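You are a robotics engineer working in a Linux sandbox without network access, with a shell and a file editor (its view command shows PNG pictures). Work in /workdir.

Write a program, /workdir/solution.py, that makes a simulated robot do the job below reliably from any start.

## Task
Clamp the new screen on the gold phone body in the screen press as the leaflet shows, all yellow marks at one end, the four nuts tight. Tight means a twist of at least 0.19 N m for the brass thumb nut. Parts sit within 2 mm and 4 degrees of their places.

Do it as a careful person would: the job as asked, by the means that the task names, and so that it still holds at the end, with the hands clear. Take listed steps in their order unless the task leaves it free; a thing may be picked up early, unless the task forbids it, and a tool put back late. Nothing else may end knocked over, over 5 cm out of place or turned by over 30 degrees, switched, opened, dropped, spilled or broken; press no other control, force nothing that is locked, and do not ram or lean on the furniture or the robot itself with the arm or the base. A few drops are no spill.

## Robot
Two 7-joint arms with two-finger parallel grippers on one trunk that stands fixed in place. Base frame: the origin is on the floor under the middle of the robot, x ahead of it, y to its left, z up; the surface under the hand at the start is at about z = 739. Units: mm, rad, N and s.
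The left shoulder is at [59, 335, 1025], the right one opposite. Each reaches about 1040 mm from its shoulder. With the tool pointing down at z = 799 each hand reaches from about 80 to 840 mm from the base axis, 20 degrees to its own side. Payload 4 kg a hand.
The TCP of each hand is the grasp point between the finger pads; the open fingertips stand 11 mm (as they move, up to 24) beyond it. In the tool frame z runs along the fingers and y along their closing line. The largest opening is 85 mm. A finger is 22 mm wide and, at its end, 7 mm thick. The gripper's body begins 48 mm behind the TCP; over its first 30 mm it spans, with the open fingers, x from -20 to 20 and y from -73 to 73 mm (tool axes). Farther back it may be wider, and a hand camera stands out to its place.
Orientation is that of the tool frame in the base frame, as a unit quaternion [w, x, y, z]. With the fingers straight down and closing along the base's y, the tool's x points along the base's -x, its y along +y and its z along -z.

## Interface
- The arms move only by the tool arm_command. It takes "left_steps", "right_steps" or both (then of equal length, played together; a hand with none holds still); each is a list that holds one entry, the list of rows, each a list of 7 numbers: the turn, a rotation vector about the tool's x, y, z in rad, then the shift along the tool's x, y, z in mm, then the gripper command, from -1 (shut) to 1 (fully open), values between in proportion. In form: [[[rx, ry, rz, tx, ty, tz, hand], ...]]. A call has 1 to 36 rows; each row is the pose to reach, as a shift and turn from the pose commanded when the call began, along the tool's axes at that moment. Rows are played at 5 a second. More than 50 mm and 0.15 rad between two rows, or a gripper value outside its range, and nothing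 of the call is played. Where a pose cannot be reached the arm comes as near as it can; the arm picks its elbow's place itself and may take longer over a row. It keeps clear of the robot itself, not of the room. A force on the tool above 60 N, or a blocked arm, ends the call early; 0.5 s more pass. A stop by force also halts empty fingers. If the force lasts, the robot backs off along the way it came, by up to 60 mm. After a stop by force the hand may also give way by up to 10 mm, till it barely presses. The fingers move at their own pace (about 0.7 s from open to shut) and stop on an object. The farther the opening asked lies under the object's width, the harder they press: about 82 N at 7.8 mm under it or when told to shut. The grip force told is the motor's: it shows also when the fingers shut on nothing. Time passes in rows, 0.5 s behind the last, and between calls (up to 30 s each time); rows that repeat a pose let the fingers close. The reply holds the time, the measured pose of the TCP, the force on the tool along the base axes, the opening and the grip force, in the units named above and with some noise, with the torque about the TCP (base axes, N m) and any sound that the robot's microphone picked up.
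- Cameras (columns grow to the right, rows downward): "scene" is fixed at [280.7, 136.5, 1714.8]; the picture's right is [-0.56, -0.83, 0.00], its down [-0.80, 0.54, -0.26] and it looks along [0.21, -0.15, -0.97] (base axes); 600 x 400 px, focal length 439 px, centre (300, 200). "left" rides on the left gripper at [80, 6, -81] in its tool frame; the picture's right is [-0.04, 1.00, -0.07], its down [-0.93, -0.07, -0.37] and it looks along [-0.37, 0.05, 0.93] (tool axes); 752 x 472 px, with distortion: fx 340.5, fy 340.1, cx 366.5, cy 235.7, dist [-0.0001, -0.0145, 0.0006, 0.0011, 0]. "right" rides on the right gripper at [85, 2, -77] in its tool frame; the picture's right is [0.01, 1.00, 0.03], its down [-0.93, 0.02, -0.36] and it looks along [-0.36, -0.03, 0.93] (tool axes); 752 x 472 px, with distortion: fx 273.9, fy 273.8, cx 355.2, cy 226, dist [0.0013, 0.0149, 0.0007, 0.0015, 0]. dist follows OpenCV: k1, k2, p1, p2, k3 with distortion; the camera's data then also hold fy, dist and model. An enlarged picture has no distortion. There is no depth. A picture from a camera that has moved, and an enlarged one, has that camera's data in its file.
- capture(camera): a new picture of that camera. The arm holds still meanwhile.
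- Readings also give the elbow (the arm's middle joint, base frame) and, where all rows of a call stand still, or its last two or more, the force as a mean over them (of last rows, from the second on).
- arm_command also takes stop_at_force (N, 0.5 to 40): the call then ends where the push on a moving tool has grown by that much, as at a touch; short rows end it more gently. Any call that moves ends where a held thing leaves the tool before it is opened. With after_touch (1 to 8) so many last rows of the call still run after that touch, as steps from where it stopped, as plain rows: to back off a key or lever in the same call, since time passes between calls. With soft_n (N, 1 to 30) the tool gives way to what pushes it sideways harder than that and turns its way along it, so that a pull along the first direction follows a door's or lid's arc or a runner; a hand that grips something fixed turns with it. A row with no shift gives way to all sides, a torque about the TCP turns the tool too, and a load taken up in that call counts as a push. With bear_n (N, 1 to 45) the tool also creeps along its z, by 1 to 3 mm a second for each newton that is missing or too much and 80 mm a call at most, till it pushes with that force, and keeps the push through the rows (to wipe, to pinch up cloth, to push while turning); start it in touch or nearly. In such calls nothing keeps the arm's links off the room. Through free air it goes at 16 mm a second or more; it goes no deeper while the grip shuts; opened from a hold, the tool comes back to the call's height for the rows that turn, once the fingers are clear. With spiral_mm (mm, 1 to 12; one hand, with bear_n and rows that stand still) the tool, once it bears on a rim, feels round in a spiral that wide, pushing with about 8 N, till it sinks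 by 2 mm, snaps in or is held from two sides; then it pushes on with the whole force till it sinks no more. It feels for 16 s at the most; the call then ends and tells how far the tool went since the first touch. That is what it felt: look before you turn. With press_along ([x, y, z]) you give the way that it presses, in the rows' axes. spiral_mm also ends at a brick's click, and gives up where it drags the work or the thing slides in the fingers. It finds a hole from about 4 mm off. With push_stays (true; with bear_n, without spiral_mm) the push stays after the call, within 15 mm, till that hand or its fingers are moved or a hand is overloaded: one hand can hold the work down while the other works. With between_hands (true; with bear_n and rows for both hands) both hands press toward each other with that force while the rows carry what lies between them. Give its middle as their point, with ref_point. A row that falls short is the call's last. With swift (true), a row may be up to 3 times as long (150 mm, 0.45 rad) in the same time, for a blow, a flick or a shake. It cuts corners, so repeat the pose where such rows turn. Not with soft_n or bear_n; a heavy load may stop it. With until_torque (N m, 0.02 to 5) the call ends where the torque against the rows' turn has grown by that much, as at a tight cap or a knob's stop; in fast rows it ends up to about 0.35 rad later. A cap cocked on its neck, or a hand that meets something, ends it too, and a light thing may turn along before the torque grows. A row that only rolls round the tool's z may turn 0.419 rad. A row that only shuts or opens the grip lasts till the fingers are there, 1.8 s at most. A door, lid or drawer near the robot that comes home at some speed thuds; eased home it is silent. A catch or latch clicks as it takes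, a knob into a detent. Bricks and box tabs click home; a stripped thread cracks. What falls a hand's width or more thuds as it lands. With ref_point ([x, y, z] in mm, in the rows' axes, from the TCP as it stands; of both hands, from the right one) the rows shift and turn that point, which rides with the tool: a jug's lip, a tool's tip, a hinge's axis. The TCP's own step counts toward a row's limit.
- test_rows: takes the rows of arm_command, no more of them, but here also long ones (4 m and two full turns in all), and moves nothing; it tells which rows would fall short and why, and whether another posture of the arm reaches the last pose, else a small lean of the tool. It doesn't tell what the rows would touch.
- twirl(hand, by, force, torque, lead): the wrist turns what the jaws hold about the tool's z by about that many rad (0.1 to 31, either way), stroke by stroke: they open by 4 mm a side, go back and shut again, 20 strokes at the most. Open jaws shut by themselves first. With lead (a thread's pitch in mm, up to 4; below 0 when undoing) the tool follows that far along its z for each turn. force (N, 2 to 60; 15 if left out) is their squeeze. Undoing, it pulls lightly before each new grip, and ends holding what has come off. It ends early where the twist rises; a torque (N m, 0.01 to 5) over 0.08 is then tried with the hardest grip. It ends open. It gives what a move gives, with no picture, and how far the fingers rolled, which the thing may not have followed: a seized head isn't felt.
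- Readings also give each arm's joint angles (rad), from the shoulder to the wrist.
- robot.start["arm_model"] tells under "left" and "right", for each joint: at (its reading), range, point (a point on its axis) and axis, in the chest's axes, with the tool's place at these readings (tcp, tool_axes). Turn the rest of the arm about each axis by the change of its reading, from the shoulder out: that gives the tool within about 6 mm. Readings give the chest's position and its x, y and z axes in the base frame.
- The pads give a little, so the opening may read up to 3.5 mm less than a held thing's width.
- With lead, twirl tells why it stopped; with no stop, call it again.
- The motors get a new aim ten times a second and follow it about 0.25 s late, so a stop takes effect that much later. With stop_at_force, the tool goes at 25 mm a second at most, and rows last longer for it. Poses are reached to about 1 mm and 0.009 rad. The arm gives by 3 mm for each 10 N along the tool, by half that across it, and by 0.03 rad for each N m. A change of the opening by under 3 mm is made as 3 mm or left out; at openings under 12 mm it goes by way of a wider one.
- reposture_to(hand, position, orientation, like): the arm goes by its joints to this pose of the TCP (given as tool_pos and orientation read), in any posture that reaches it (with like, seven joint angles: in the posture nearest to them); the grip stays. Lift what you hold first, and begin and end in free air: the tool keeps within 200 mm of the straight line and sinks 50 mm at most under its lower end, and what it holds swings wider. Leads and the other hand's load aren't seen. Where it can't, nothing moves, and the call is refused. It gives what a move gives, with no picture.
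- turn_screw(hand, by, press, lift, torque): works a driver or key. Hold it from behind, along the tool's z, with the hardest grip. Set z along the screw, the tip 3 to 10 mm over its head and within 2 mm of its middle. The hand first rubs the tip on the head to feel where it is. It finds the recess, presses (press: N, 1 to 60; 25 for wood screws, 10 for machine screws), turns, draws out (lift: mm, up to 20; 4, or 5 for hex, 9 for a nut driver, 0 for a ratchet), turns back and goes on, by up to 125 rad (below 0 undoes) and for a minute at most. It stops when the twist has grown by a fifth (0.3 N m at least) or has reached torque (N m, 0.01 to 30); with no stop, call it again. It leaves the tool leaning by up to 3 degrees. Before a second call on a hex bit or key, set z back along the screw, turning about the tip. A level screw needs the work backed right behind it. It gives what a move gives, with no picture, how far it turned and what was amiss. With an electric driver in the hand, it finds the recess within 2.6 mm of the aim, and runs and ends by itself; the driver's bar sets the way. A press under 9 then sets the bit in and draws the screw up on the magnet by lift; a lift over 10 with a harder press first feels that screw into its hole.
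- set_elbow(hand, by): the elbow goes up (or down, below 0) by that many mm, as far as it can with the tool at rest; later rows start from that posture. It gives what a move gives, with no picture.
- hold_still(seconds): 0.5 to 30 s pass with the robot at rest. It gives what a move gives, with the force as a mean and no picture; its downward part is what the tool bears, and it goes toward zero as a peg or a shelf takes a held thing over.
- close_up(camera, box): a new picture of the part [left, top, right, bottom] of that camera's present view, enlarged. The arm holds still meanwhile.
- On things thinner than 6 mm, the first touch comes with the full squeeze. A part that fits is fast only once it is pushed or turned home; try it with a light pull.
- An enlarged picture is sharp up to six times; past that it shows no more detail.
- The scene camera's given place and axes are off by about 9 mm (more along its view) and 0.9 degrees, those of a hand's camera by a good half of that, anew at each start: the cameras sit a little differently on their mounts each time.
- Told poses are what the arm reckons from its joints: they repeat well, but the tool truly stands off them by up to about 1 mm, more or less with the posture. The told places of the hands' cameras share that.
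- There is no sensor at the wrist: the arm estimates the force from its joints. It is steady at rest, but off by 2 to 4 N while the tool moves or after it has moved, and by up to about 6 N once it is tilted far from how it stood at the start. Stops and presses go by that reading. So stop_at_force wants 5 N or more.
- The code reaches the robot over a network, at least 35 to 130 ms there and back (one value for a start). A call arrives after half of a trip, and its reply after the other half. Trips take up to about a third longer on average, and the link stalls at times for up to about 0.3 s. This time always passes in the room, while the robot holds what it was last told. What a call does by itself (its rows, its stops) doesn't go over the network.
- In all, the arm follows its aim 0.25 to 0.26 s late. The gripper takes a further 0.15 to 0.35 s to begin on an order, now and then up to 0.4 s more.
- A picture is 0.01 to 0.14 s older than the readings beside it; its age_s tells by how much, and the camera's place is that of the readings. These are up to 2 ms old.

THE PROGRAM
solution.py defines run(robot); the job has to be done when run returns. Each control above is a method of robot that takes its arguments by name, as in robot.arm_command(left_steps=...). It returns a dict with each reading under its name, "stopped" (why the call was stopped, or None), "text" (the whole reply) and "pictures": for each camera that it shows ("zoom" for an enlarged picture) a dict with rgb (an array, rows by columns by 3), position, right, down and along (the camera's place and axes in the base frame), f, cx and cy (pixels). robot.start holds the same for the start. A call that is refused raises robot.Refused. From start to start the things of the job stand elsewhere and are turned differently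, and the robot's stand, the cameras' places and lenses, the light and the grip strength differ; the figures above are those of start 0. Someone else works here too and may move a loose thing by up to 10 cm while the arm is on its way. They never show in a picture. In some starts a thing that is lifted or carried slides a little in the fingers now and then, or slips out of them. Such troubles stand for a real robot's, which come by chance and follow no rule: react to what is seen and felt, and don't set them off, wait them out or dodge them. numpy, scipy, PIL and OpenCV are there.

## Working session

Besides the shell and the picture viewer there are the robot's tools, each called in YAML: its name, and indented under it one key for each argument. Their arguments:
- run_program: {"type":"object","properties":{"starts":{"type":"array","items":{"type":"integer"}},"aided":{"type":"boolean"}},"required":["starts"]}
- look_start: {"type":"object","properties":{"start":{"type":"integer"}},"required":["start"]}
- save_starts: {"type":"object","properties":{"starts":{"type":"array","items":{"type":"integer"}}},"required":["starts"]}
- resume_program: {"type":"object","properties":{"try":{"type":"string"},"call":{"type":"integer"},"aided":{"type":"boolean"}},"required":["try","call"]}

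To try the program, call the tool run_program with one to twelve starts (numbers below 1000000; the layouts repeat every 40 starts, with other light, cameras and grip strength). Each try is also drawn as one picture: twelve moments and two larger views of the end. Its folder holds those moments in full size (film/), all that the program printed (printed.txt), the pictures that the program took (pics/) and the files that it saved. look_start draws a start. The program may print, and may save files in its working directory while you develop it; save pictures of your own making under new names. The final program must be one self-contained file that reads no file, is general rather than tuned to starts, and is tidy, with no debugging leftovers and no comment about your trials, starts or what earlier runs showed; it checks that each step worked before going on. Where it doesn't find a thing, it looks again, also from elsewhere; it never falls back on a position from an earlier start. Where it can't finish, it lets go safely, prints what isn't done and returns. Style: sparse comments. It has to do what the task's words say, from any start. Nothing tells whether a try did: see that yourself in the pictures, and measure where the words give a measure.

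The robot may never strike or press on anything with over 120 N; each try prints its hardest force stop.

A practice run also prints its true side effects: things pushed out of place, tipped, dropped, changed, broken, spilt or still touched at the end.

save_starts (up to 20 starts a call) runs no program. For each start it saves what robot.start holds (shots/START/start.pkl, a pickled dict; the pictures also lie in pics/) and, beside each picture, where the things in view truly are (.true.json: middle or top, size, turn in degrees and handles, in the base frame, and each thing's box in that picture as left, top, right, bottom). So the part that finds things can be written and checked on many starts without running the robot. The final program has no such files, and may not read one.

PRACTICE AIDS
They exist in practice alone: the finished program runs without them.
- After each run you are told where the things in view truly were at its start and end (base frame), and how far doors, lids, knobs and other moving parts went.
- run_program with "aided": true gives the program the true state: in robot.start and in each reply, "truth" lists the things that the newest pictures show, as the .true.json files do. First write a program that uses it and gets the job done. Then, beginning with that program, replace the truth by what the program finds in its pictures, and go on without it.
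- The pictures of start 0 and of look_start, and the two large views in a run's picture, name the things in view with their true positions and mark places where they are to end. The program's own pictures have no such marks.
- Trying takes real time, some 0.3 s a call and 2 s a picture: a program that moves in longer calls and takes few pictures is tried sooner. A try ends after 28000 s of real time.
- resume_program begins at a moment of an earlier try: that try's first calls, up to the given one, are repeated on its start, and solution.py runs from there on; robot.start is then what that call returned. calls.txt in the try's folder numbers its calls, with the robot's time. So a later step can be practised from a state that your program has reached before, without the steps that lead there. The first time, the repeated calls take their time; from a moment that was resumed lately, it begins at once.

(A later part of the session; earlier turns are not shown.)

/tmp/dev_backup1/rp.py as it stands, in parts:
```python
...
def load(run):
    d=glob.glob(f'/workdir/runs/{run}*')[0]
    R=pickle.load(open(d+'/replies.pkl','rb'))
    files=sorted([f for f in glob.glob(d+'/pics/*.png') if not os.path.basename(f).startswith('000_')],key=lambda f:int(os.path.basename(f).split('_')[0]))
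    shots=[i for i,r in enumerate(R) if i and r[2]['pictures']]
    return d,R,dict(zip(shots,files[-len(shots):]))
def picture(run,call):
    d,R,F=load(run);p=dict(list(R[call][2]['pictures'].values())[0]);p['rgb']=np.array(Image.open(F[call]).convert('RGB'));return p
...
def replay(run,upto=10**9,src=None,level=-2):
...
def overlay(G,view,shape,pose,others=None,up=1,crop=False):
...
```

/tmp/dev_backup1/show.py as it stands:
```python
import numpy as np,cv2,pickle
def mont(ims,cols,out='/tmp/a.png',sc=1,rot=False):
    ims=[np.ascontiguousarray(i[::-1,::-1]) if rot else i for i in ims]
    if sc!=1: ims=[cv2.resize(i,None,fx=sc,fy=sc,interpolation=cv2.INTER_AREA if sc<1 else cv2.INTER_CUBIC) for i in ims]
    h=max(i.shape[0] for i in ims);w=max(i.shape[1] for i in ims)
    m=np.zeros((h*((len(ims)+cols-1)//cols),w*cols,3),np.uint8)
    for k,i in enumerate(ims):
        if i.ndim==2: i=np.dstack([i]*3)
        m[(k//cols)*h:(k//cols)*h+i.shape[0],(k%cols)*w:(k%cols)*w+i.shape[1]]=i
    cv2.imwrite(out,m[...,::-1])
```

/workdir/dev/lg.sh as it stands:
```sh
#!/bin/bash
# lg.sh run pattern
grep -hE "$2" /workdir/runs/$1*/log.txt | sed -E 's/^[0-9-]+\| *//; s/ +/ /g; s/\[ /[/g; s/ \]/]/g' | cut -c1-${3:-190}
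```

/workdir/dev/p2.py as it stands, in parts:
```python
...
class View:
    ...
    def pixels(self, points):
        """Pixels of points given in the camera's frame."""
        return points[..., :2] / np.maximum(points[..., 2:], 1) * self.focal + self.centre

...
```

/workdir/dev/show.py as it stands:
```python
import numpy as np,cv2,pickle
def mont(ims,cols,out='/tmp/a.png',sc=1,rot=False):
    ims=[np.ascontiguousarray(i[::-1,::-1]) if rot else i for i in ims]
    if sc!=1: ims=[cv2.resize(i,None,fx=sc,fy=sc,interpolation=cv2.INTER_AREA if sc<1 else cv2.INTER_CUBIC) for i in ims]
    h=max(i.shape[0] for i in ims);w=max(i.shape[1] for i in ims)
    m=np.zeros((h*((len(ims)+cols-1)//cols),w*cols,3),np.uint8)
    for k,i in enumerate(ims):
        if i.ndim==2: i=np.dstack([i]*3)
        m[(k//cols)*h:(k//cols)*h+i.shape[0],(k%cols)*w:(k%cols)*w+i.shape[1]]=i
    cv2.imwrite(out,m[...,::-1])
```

```bash
cd /workdir && dev/lg.sh 014_start19 'calibrated|bar|nut' 170 | grep -v -E 'cand|^(1|3)[0-9] ' | sed -E 's/yaw [^ ]+ //' | head -90
```

```text
149 258.8 plan bar 2.8 left tilt -0 lean 0 w 19/29 [0. -0. 17.8] rolls [173, 205]
151 262.5 locate bar (-272.5 10.3 2.8 y78.2 s4.3) 0.99 c1.00 [0.03 0.58 0.91] [1.85 0.29 0.08] T[0.1 0.6 -1.6] tilt 0
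153 267.4 gripped bar 19.0 19.1 [-2. 0.8 1.1] [0.34 0.66 -1.42]
157 272.3 sight bar 0.92 c1.00 [0.28 0.14 2.17] [-1.33 -0.18 0.23] T[0.5 0.3 -0.5] tilt 3
159 273.7 sight bar 0.92 c1.00 [0.4 -0.41 -0.38] [-0.58 -0.3 -0.04] T[0.6 -0.3 -0.6] tilt 1
160 277.2 down bar [0.18 0.5 2.33] [-0.4 1.1 0.7]
161 278.8 down bar [0.18 0.6 2.23] [-0.6 1.5 1.2]
162 280.6 down bar [0.18 0.6 2.23] [-0.7 1.5 1.]
165 283.5 sight bar 0.93 c1.00 [0.22 -0.43 -0.56] [-0.42 -0.2 0.12] T[0.6 -0.4 -0.4] tilt 1
166 286.9 down bar [-0.6 -0.41 2.24] [-1.6 1.3 0.8]
167 288.6 down bar [-0.6 -0.41 2.24] [-1.3 1.4 0.3]
168 290.1 down bar [-0.5 -0.41 2.24] [-1.5 1.3 0.6]
171 293.1 sight bar 0.92 c1.00 [0.7 -0.21 -0.43] [-0.12 -0.19 0.06] T[1. 0.5 -0.7] tilt 1
172 296.8 down bar [0.01 0.59 2.34] [-1.5 0.5 0.3]
173 298.4 down bar [-0.09 0.49 2.34] [-1.1 0.7 0.4]
174 300.1 down bar [0.01 0.49 2.34] [-1.3 0.9 0.5]
177 302.8 sight bar 0.96 c1.00 [0.3 -0.08 -0.57] [-0.09 -0.22 0.07] T[0.9 -0.4 -0.5] tilt 0
178 306.1 down bar [0.03 0.2 2.39] [-0.5 1.5 1.2]
179 307.6 down bar [0.03 0.2 2.39] [-0.5 1.7 1.2]
180 309.1 down bar [0.03 0.3 2.39] [-0.2 1.2 1.]
183 311.9 sight bar 0.93 c1.00 [0.3 0.12 -0.19] [0.1 -0.07 -0.] T[0.5 0.4 -0.7] tilt 1
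184 315.3 down bar [-0.02 -0.08 2.05] [-2.3 0.1 0.9]
185 316.8 down bar [0.08 -0.08 2.05] [-2.2 0.1 1.1]
186 318.4 down bar [-0.02 -0.08 2.05] [-1.8 -0.1 1.2]
189 321.4 sight bar 0.93 c1.00 [0.35 -0.36 -0.61] [-0.23 -0.13 -0.07] T[1.4 -0.6 -0.6] tilt 1
190 325.0 down bar [0.02 0.3 2.06] [-1. 1.3 -0.1]
191 326.7 down bar [0.02 0.3 1.96] [-1. 1.6 0.6]
192 328.3 down bar [0.02 0.3 2.06] [-0.7 1.5 0.6]
193 329.9 RETRY bar it does not go in
198 341.9 plan bar 1.7 left tilt -0 lean 0 w 19/29 [0. -0. 17.8] rolls [172, 205]
200 343.6 locate bar (0.5 -144.3 -8.6 y45.2 s1.5) 0.96 c1.00 [1.01 0.08 -0.58] [0.02 -1.43 0.14] T[0.9 -1.2 0.9] tilt 0
202 348.8 gripped bar 19.0 19.1 [-2.3 0.4 -0.2] [-0.37 -0.03 -0.37]
206 354.1 sight bar 0.96 c1.00 [-0.23 -0.3 -1.17] [-0.43 1.44 0.59] T[0.7 -0.1 -0.8] tilt 2
208 355.5 sight bar 0.93 c1.00 [0.44 -0.18 -0.2] [-0.25 -0.42 -0.03] T[1.6 -0.5 -0.6] tilt 0
209 359.1 down bar [0.52 -0.48 0.49] [-0.6 1. 1.]
212 362.3 locate bar (-30.1 0.4 35.6 y89.9 s0.3) 0.97 c1.00 [-0.07 -0.25 -0.02] [-0.2 -0.21 -0.14] T[1.1 -0.6 -0.7] tilt 0
212 362.3 placed bar off [-0.07 -0.17 0.05] [-0.2 -0.21 -0.11]
212 362.3 plan bar 4.9 right tilt -0 lean 0 w 19/29 [-6.65 -0. 17.8] rolls [186, 209]
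215 368.8 locate bar (267.6 12.8 2.2 y90.0 s1.8) 0.71 c1.00 [-0.62 0.21 -0.4] [-1.12 0.77 -0.01] T[-0.5 -0. -1.7] tilt 0
217 373.6 gripped bar 19.0 19.1 [1.1 -0.8 0.4] [0.17 1.1 0.27]
221 378.3 sight bar 0.92 c1.00 [0.38 -0.37 0.75] [-1.07 -0.56 0.03] T[0.7 -0.3 -0.3] tilt 2
223 379.7 sight bar 0.93 c1.00 [0.31 -0.28 0.08] [-0.48 -0.36 -0.13] T[-0.2 0.3 -0.1] tilt 1
224 382.8 down bar [0.13 0.5 0.39] [0.2 -0.7 5.1]
227 385.9 locate bar (31.0 0.2 36.8 y89.9 s0.4) 0.91 c1.00 [0.36 -0.2 0.07] [-0.3 -0.34 0.01] T[0.7 -0.3 0.6] tilt 0
227 385.9 placed bar off [0.56 -0.71 -0.13] [-0.29 -0.33 -0.15]
227 385.9 plan nut 4.1 left tilt -0 lean 0 w 24/34 [-0. 0. 13.31] rolls [204, 208]
230 392.5 locate nut (-304.8 59.0 1.4 y-3.8 s0.6) 0.92 c1.00 [-0.15 0.38 0.6] [-0.59 0.07 -0.] T[0.9 -0.1 -0.9] tilt 0
232 397.3 gripped nut 23.7 24.1 [-0.8 0.5 -0.8] [-0.73 -0. -0.2]
236 402.8 sight nut 0.87 c1.00 [-0.29 0.56 -0.92] [0.08 -0.57 0.01] T[0.1 -0.7 -1.9] tilt 1
238 404.0 sight nut 0.92 c1.00 [-0.26 0.59 0.14] [0.6 -0.17 0.01] T[0.4 -0.1 -1.2] tilt 1
239 406.5 down nut [0.36 0.4 0.33] [-2.5 1.5 4.2]
249 431.7 locate nut (30.7 46.3 52.1 y-7.4 s0.6) 0.99 c1.00 [-0.09 0.48 -0.26] [0.63 0.09 0.05] T[0.5 0.1 -1.9] tilt 0
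249 431.7 placed nut off [-0.31 0.3 3.22] [0.59 0.21 22.42]
249 431.7 plan nut 3.6 right tilt -0 lean 0 w 24/34 [0. 0. 13.31] rolls [216, 211]
252 438.5 locate nut (305.1 29.4 1.5 y0.0 s0.2) 0.97 c1.00 [0.19 -0.09 0.17] [-0.11 0.21 -0.] T[0.2 -0.5 -0.2] tilt 0
254 443.7 gripped nut 23.7 22.7 [0. 0. 1.1] [-0.1 0.17 -1.13]
258 450.0 sight nut 0.91 c1.00 [-0.16 -0.64 0.57] [-0.43 -0.28 -0.01] T[-0.3 0.1 -0.2] tilt 0
260 451.2 sight nut 0.95 c0.88 [0.25 0.33 0.21] [0.23 -0.08 0.] T[0. -0.4 0.1] tilt 0
261 453.1 down nut [0.08 0.44 0.58] [-2.4 -0.9 5.1]
271 478.6 locate nut (30.4 -44.8 53.6 y90.2 s0.2) 0.99 c0.81 [0.63 -0. 0.22] [0.19 0.12 0.05] T[-0.1 0.3 -0.5] tilt 0
271 478.6 placed nut off [0.75 1.14 3.75] [0.1 0.21 60.2]
271 478.6 plan nut 4.8 left tilt -0 lean 0 w 24/34 [0. -0. 13.31] rolls [85, 84]
274 484.7 locate nut (-325.3 -8.6 0.7 y-1.0 s0.3) 0.96 c1.00 [-0.21 0.35 1.06] [-0.24 0.07 -0.02] T[0.5 -0.2 -1.7] tilt 0
276 489.7 gripped nut 23.7 18.0 [-1.1 1.4 0.8] [0.2 0.32 -0.17]
277 490.9 RETRY nut the fingers did not get hold
278 492.4 plan nut 3.2 left tilt -0 lean 0 w 24/34 [0. 0. 13.31] rolls [115, 114]
280 494.8 locate nut (-325.6 -8.8 1.3 y-1.0 s0.3) 0.29 c0.00 [-0.3 -0.27 0.58] [-0.03 -0.21 0.] T[-55.8 5.1 -1.1] tilt 0
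280 494.8 RETRY nut it is not where it was
284 499.8 found nut (-314.7 46.2 2.4 y1.0 s0.0) 0.78 T[0.1 0.3 0.1] tilt 0
284 499.8 plan nut 2.9 left tilt -0 lean 0 w 24/34 [0. -0. 13.31] rolls [58, 54]
286 502.5 locate nut (-314.4 46.2 1.1 y1.0 s0.3) 0.96 c1.00 [0.3 -0.02 -1.21] [0.21 0.2 0.04] T[0.1 0. -1.1] tilt 0
288 508.1 gripped nut 23.7 24.5 [-2.1 0.9 -0.2] [-0.12 0.45 0.29]
292 515.0 sight nut 0.90 c1.00 [0.13 -0.26 -1.1] [-0.41 0.06 0.] T[-0.1 -0.1 -2.1] tilt 1
294 516.1 sight nut 0.91 c1.00 [0.03 -0.25 0.02] [0.02 -0.25 -0.] T[0.6 -0.4 -1.8] tilt 1
295 518.1 down nut [-0.3 0.31 0.63] [-1.7 1.6 3.6]
305 545.3 locate nut (-30.4 47.0 52.3 y127.6 s0.4) 0.98 c1.00 [0.04 0.16 -0.03] [-0.45 -0.08 -0.01] T[0.4 -0.2 -1.7] tilt 0
305 545.3 placed nut off [-0.22 0.07 3.34] [-0.01 -0.63 157.58]
305 545.3 plan nut 5.1 right tilt -0 lean 0 w 24/34 [0. -0. 13.31] rolls [274, 275]
308 551.5 locate nut (329.6 -24.0 1.7 y-0.0 s0.1) 0.95 c0.99 [0.05 0.08 -0.64] [0.02 0.15 -0.01] T[0.9 0.2 -0.1] tilt 0
310 556.4 gripped nut 23.7 24.5 [0.8 -0.3 0.7] [0.23 0.2 0.07]
313 560.3 RETRY nut it slipped out of the fingers
317 564.5 found nut (308.0 -25.3 1.8 y0.2 s0.0) 0.74 T[0.2 -0.5 -0.1] tilt 0
317 564.5 plan nut 4.2 right tilt -0 lean 0 w 24/34 [0. -0. 13.31] rolls [276, 275]
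319 567.2 locate nut (308.2 -25.6 1.5 y0.2 s0.3) 0.94 c0.99 [0.13 -0.33 -0.25] [0.27 0.18 0.] T[-0. -0.6 -0.3] tilt 0
321 572.2 gripped nut 23.7 24.5 [-0.6 0. 0.4] [-0.04 -0.59 -0.44]
324 576.5 RETRY nut it slipped out of the fingers
328 580.7 found nut (316.0 -36.9 -1.6 y0.0 s0.1) 0.89 T[0.6 0.3 -3.5] tilt 180
328 580.7 plan nut 6.6 right tilt -0 lean 0 w 24/34 [0. -0. 13.31] rolls [305, 305]
330 583.2 locate nut (316.2 -37.1 -2.1 y0.0 s0.2) 0.79 c1.00 [0.15 -0.19 -0.49] [0.05 0.17 -0.] T[0.4 0.1 -3.9] tilt 180
332 588.4 gripped nut 23.7 22.7 [-0.6 -1.3 1.6] [-0.25 -0.85 0.98]
```

```bash
cd /workdir && dev/lg.sh 014_start19 '^.\| +(31[0-3]|32[1-4]|33[2-9]|34[0-9]|35[0-9]) ' 250 | sed -E 's/err .* F /F /'; echo;  dev/lg.sh 014_start2 '^.\| +(15[0-9]|16[0-5]) ' 250| sed -E 's/err .* F /F /'; tail -5 runs/014_start19/printed.txt | cut -c1-300
```

```text
310 556.4 move right 1 F [0.8 -0.3 0.7] open 24.5 T -0.02 roll 242/275 
310 556.4 gripped nut 23.7 24.5 [0.8 -0.3 0.7] [0.23 0.2 0.07]
311 557.7 move right 4 F [0.6 -0.3 -1.3] open 24.5 T -0.02 roll 242/275 
312 559.1 move right 4 F [0.2 -0.5 -1.5] open 24.5 T -0.04 roll 245/275 
313 560.3 move right 22 F [1. -0.6 0.1] open 18.0 T -0.11 roll 228/256 ['stopped in row 4 (right hand): the held thing left the tool; the commanded pose is now the measured one']
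313 560.3 RETRY nut it slipped out of the fingers
321 572.2 move right 1 F [-0.6 0. 0.4] open 24.5 T 0.02 roll 244/277 
321 572.2 gripped nut 23.7 24.5 [-0.6 0. 0.4] [-0.04 -0.59 -0.44]
322 573.6 move right 4 F [-0.9 -1. -0.8] open 24.5 T -0.06 roll 244/276 
323 575.0 move right 4 F [-0.2 0.3 -1.6] open 24.5 T -0.17 roll 246/276 
324 576.5 move right 22 F [0.1 -0.5 -1.] open 18.4 T 0.03 roll 228/255 ['stopped in row 5 (right hand): the held thing left the tool; the commanded pose is now the measured one']
324 576.5 RETRY nut it slipped out of the fingers
332 588.4 move right 1 F [-0.6 -1.3 1.6] open 22.7 T 0.05 roll 270/306 
332 588.4 gripped nut 23.7 22.7 [-0.6 -1.3 1.6] [-0.25 -0.85 0.98]
333 589.8 move right 4 F [-0.2 -0.9 -1.5] open 22.7 T -0.03 roll 271/306 
334 591.2 move right 4 F [0.4 0.7 -0.1] open 22.7 T -0.11 roll 273/306 
335 596.2 move right 22 F [0.2 0.1 -0.8] open 22.7 T -0.10 roll 157/168 
336 597.7 move right 5 F [0.2 -0.5 -0.2] open 22.7 T -0.02 roll 141/148 
337 597.7 sight nut 0.71 c0.73 [-0.74 0.12 -1.25] [0.02 0.31 -0.] T[-0.4 -0.5 -4.] yaw -128.0/104 tilt 180
337 597.7 press 1.00 [-0.06 1.57 0.19] [-0. 0.01 0.12]
338 599.0 move right 2 F [-0.6 0.3 0.7] open 22.7 T 0.05 roll 140/148 
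339 599.0 sight nut 0.73 c0.79 [-0.23 -0.51 -0.33] [-0.14 0.06 -0.01] T[0.2 -0.1 -4.3] yaw -127.0/104 tilt 180
340 600.8 move right 5 F [0. -1. 0.1] open 22.7 T 0.03 roll 140/148 
340 600.8 down nut [-0.62 -0.38 -3.16] [0. -1. 0.1]
341 606.5 move right 22 F [0.1 -0.9 4.2] open 22.7 T -0.05 roll 271/284 
342 609.3 move right 7 F [0.4 -1.3 3.1] open 22.7 T -0.04 roll 321/335 
343 610.3 move right 1 F [-0.1 -1.5 0.3] open 32.4 T 0.00 roll 321/336 
343 610.3 arc 322.50 0.14
344 611.7 move right 4 F [0.2 -1.8 -0.6] open 32.4 T 0.01 roll 321/335 
345 617.6 move right 15 F [0.2 -1.5 0.2] open 32.4 T -0.15 roll 37/20 
346 618.8 move right 1 F [0.3 -1.5 0.] open 22.7 T -0.13 roll 38/21 
347 629.2 move right 14 F [-0.8 -0.2 0.3] open 22.7 T 0.06 roll 296/308 ['stopped in row 14 (right hand): the torque grew by the amount asked; the commanded pose is now the measured one']
347 629.2 stroke 285.00 405.00 stopped in row 14 (right hand): the torque grew by the amoun 22.7 [-0.8 -0.2 0.3] [-0.12 -0.08 0.06] T[0.3 -0.2 0.3] yaw 117.0/104 tilt 180
348 630.5 move right 1 F [0.2 -0.1 0.2] open 22.7 T 0.08 roll 296/308 
349 631.5 move right 2 F [0.4 1.4 0.9] open 22.7 T 0.21 roll 302/314 
350 632.5 move right 2 F [0.3 0.5 0.8] open 22.7 T 0.05 roll 308/320 
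351 633.4 move right 2 F [0.7 0.5 0.7] open 22.7 T -0.05 roll 314/326 
352 634.4 move right 2 F [0.4 0.9 0.3] open 22.7 T 0.07 roll 320/332 
353 635.4 move right 2 F [0.6 0.3 -0.3] open 22.7 T 0.11 roll 325/338 
354 636.5 move right 1 F [0.5 0.2 -0.3] open 32.0 T 0.09 roll 325/338 
354 636.5 twist 405.00 [0.21 0.05 -0.05 0.07 0.11] 0.09 T[0.3 -0.2 0.3] yaw 87.0/104 tilt 180
355 637.9 move right 4 F [1.1 0.7 -0.2] open 32.0 T -0.04 roll 323/336 
356 639.5 move right 5 F [1.9 0.4 -0.1] open 32.0 T 0.02 roll 324/336 
357 639.5 locate nut (-29.9 -44.9 50.2 y-171.0 s0.1) 0.78 c0.78 [-0.45 0.38 -3.36] [0.09 -0.06 1.46] T[0. -0.8 -4.] yaw 87.0/105 tilt 180
357 639.5 press 0.00 [-0. 0. 0.] [-0. 0. -0.]
357 639.5 placed nut off [1.05 0.76 0.31] [0.12 0.12 159.08]
358 643.0 move right 14 F [0.4 -0.2 -0.8] open 32.0 T 0.01 roll 293/298 

150 282.7 move right 5 F [1.8 -1.2 -2.9] open 67.5 T -0.17 roll 136/119 
151 282.7 locate plate (1.5 -0.3 30.4 y-0.3 s0.4) 0.95 c0.91 [-0.37 -0.08 0.99] [0.15 -0.3 0.2] T[-0. 0.2 -0.] yaw 83.0/-97 tilt 0
151 282.7 press 1.00 [0.06 0.12 0.21] [-0.01 -0.02 -0.05]
151 282.7 placed plate off [-0.16 -0.02 1.03] [0.16 -0.28 0.18]
151 282.7 plan bar 3.5 right tilt -0 lean 0 w 21/32 [0. -0. 16.96] rolls [174, 210]
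152 286.6 move right 14 F [0.7 0.4 -0.9] open 31.5 T -0.07 roll 187/174 
153 286.6 locate bar (277.2 26.0 0.1 y96.0 s1.1) 0.77 c1.00 [-0.67 0.08 -0.6] [-1.41 0.97 0.09] T[-1.3 -0.6 -1.8] yaw 90.0/-0 tilt 0
154 290.6 move right 16 F [2.2 -0.1 -2.1] open 31.5 T 0.25 roll 190/176 
155 291.7 move right 1 F [2.1 -0.4 -2.1] open 21.2 T 0.23 roll 190/176 
155 291.7 gripped bar 21.2 21.2 [2.1 -0.4 -2.1] [-1.12 0.57 -1.35]
156 293.1 move right 4 F [1.9 -0.3 -1.8] open 21.2 T 0.01 roll 189/176 
157 294.3 move right 4 F [0.6 0.5 -1.8] open 16.0 T -0.17 roll 188/176 ['stopped in row 4 (right hand): the held thing left the tool; the commanded pose is now the measured one']
157 294.3 RETRY bar it slipped out of the fingers
158 298.9 move right 20 F [0.6 -1.3 -0.8] open 85.2 T -0.11 roll 310/314 
160 300.7 move right 5 F [1.8 0. -0.9] open 85.2 T 0.15 roll 310/314 
161 300.7 cand bar (287.0 25.9 -0.6 y90.1 s3.2) 0.82 0.71
161 300.7 cand bar (286.9 7.4 -0.1 y90.0 s1.8) 0.51 0.59
161 300.7 cand bar (286.8 43.9 -0.7 y90.0 s1.5) 0.45 0.57
161 300.7 cand bar (287.0 26.0 -0.6 y90.1 s3.2) 0.88 0.70
161 300.7 cand bar (286.9 7.3 -0.3 y90.0 s2.0) 0.50 0.61
161 300.7 cand bar (286.8 43.4 -0.4 y90.0 s1.3) 0.47 0.56
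161 300.7 cand bar (287.0 26.0 -0.4 y90.1 s3.1) 0.78 0.72
161 300.7 cand bar (286.9 7.4 0.0 y90.0 s1.7) 0.48 0.58
161 300.7 cand bar (286.8 43.3 -0.3 y90.0 s1.3) 0.44 0.55
161 300.7 cand bar (291.8 24.0 16.3 y91.7 s9.4) 0.84 0.42
161 300.7 cand bar (286.9 7.2 -0.1 y90.0 s1.5) 0.47 0.59
161 300.7 cand bar (286.8 43.9 -0.4 y90.1 s1.7) 0.45 0.58
161 300.7 cand bar (286.9 27.7 22.2 y90.1 s0.9) 0.67 0.48
161 300.7 cand bar (287.2 11.6 25.3 y90.2 s3.2) 0.47 0.41
161 300.7 cand bar (293.2 27.6 21.8 y90.0 s0.7) 0.69 0.55
161 300.7 cand bar (293.3 10.9 22.1 y90.0 s0.5) 0.49 0.48
161 300.7 cand bar (285.3 14.9 35.6 y88.4 s0.6) 0.60 0.34
161 300.7 cand bar (284.8 30.5 38.5 y91.5 s2.2) 0.48 0.24
161 300.7 cand bar (293.3 28.0 23.4 y90.0 s2.5) 0.62 0.54
161 300.7 cand bar (296.1 10.8 32.5 y92.3 s3.4) 0.49 0.32
161 300.7 cand bar (287.3 14.9 48.2 y90.1 s8.7) 0.55 0.41
161 300.7 cand bar (284.0 30.0 52.8 y91.5 s4.3) 0.49 0.27
161 300.7 cand bar (300.1 13.3 44.6 y91.7 s5.8) 0.60 0.38
161 300.7 cand bar (299.4 29.6 46.3 y92.0 s1.6) 0.58 0.33
161 300.7 found bar (287.0 26.0 -0.6 y90.1 s3.2) 0.62 T[-0.4 -0.1 -0.6] yaw 84.0/-6 tilt 42
161 300.7 plan bar 3.9 right tilt -0 lean 0 w 21/32 [0. -0. 16.96] rolls [177, 210]
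162 307.1 move right 21 F [2.9 -1.5 -1.6] open 31.5 T 0.17 roll 191/178 
163 307.1 locate bar (287.1 25.9 -0.8 y90.0 s3.3) 0.65 c1.00 [-0.1 -0.12 -0.19] [0.11 0.22 -0.05] T[-0.5 -0.1 -0.8] yaw 84.0/-7 tilt 42
164 311.1 move right 16 F [0.7 0.1 1.2] open 31.5 T 0.26 roll 191/178 
165 312.4 move right 1 F [0.8 -1.2 2.2] open 16.8 T 0.20 roll 191/178 
165 312.4 gripped bar 21.2 16.8 [0.8 -1.2 2.2] [-0.41 -0.5 0.94]
Trying the nut again: the fingers did not get hold
Trying the nut again: it is not where it was
Trying the nut again: it slipped out of the fingers
Trying the nut again: it slipped out of the fingers
 358  643.0 end: real 1439 cpu 23 retries 5
```

```bash
cd /workdir && python - <<'E'
import sys;sys.path.insert(0,'dev')
from rp import *
from show import mont
ims=[picture('014_start19',c)['rgb'] for c in (328,330,338)]+[picture('014_start2',c)['rgb'] for c in (161,163,175)]
mont(ims,3,'/tmp/m.png',sc=2/3)
E
```

```text
Traceback (most recent call last):
  File "<stdin>", line 4, in <module>
  File "/workdir/dev/rp.py", line 10, in picture
    d,R,F=load(run);p=dict(list(R[call][2]['pictures'].values())[0]);p['rgb']=np.array(Image.open(F[call]).convert('RGB'));return p
                           ~~~~~~~~~~~~~~~~~~~~~~~~~~~~~~~~~~~~~^^^
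IndexError: list index out of range
```

View /tmp/m.png

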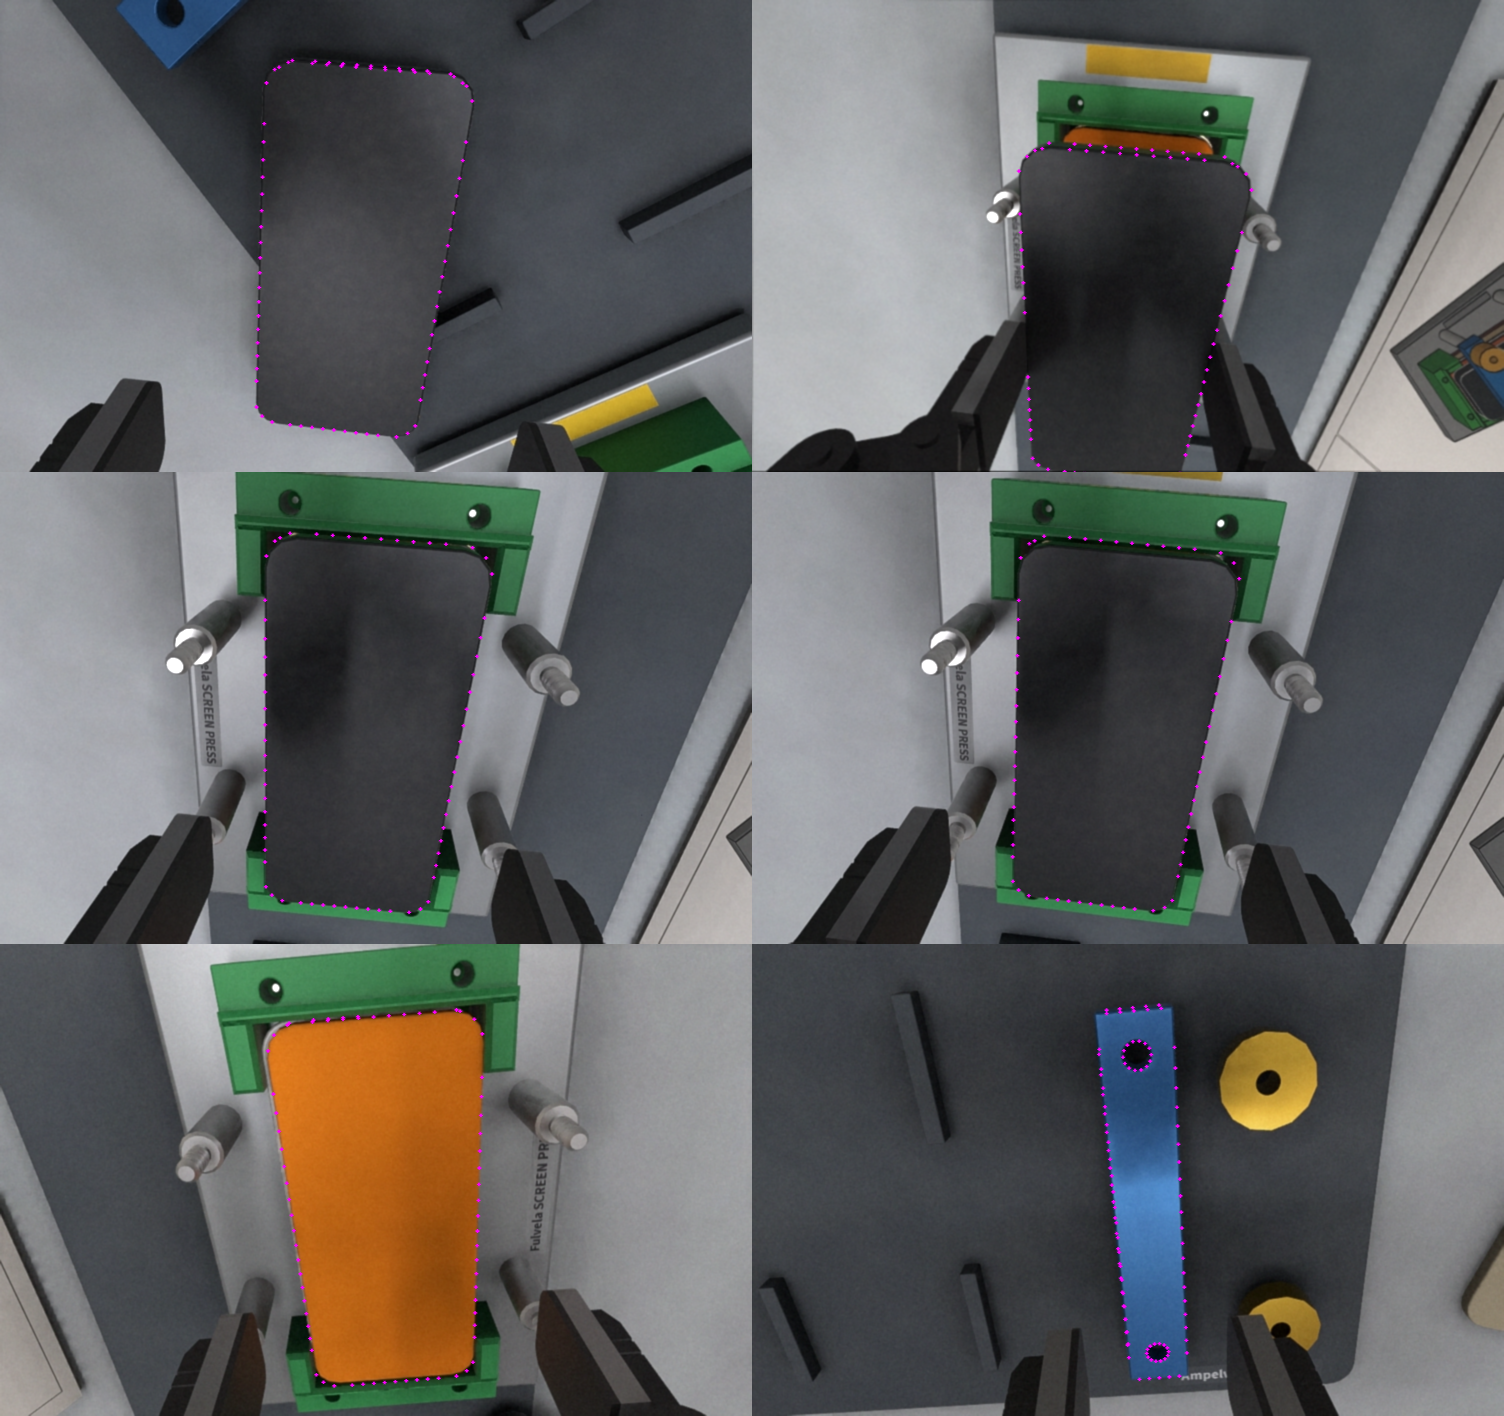

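```bash
cd /workdir && python - <<'E'
import sys;sys.path.insert(0,'dev')
from rp import *
from show import mont
ims=[picture('014_start19',c)['rgb'] for c in (330,339,357)]+[picture('014_start2',c)['rgb'] for c in (161,163,175)]
mont(ims,3,'/tmp/m.png',sc=2/3)
d,R,F=load('014_start19')
for c in (339,340,341,342,347,357): print(c,[(t['centre'],t['foot_top_z'],t['yaw'],t['tilt']) for t in R[c][2]['truth'] if 'nut' in t['name'] and t['tilt']>90])
print([t for t in R[357][2]['truth'] if 'nut' in t['name']][:2])
E
```

```text
339 [([577.0, 131.0, 824.0], [817.0, 830.0], -127.0, 180)]
340 [([577.0, 130.0, 814.0], [807.0, 821.0], -127.0, 180)]
341 [([577.0, 130.0, 813.0], [807.0, 820.0], 97.0, 180)]
342 [([577.0, 130.0, 813.0], [807.0, 820.0], 45.0, 180)]
347 [([577.0, 131.0, 813.0], [806.0, 819.0], 117.0, 180)]
357 [([577.0, 131.0, 813.0], [806.0, 819.0], 87.0, 180)]
[{'name': 'brass thumb nut', 'centre': [668.0, 141.0, 813.0], 'size': [25.0, 25.0, 13.0], 'yaw': 105.0, 'tilt': 0, 'foot_top_z': [806.0, 819.0]}, {'name': 'brass thumb nut', 'centre': [675.0, 80.0, 813.0], 'size': [25.0, 25.0, 13.0], 'yaw': 125.0, 'tilt': 0, 'foot_top_z': [806.0, 819.0]}]
```

View /tmp/m.png

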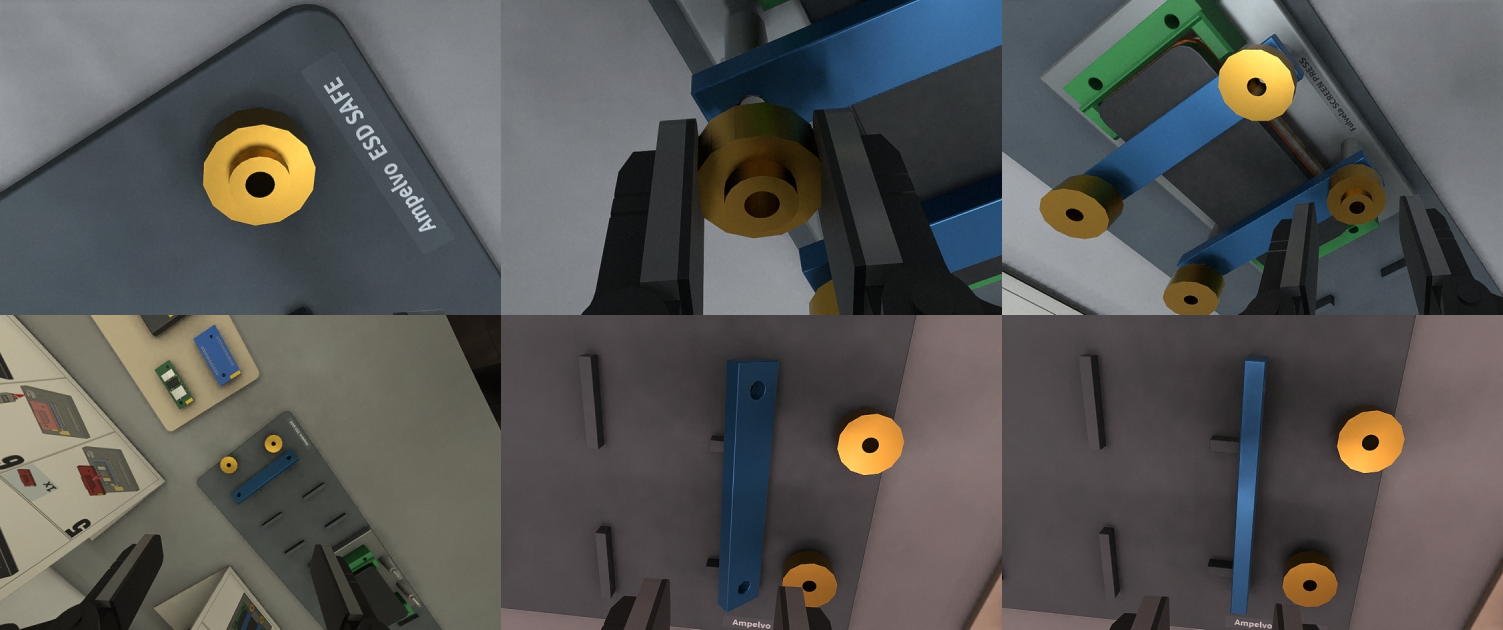

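```bash
cd /workdir && python - <<'E' 2>&1 | grep -v Trying
import sys;sys.path.insert(0,'dev')
from rp import *
from show import mont
import cv2
ims=[]
for run,cs in (('014_start19',(151,215)),('014_start2',(153,206))):
    G,job,fits=replay(run,max(cs))
    for c in cs:
        f=[f for f in fits if f['call']==c][0];v=f['views'][0]
        im=overlay(G,v,f['shape'],f['out'].pose,up=4)
        px=v.pixels(G['apply'](G['inv'](v.pose)@f['out'].pose,[(46,0,0),(-46,0,0)]))*4
        for p in px:
            x,y=p.astype(int);im2=np.pad(im,((200,200),(200,200),(0,0)));ims.append(im2[y+15:y+385,x+15:x+385])
mont(ims,4,'/tmp/m.png',sc=1)
E
```

```text
the left hand was stopped: out of reach
the left hand was stopped: out of reach
the left hand was stopped: out of reach
the left hand was stopped: out of reach
```

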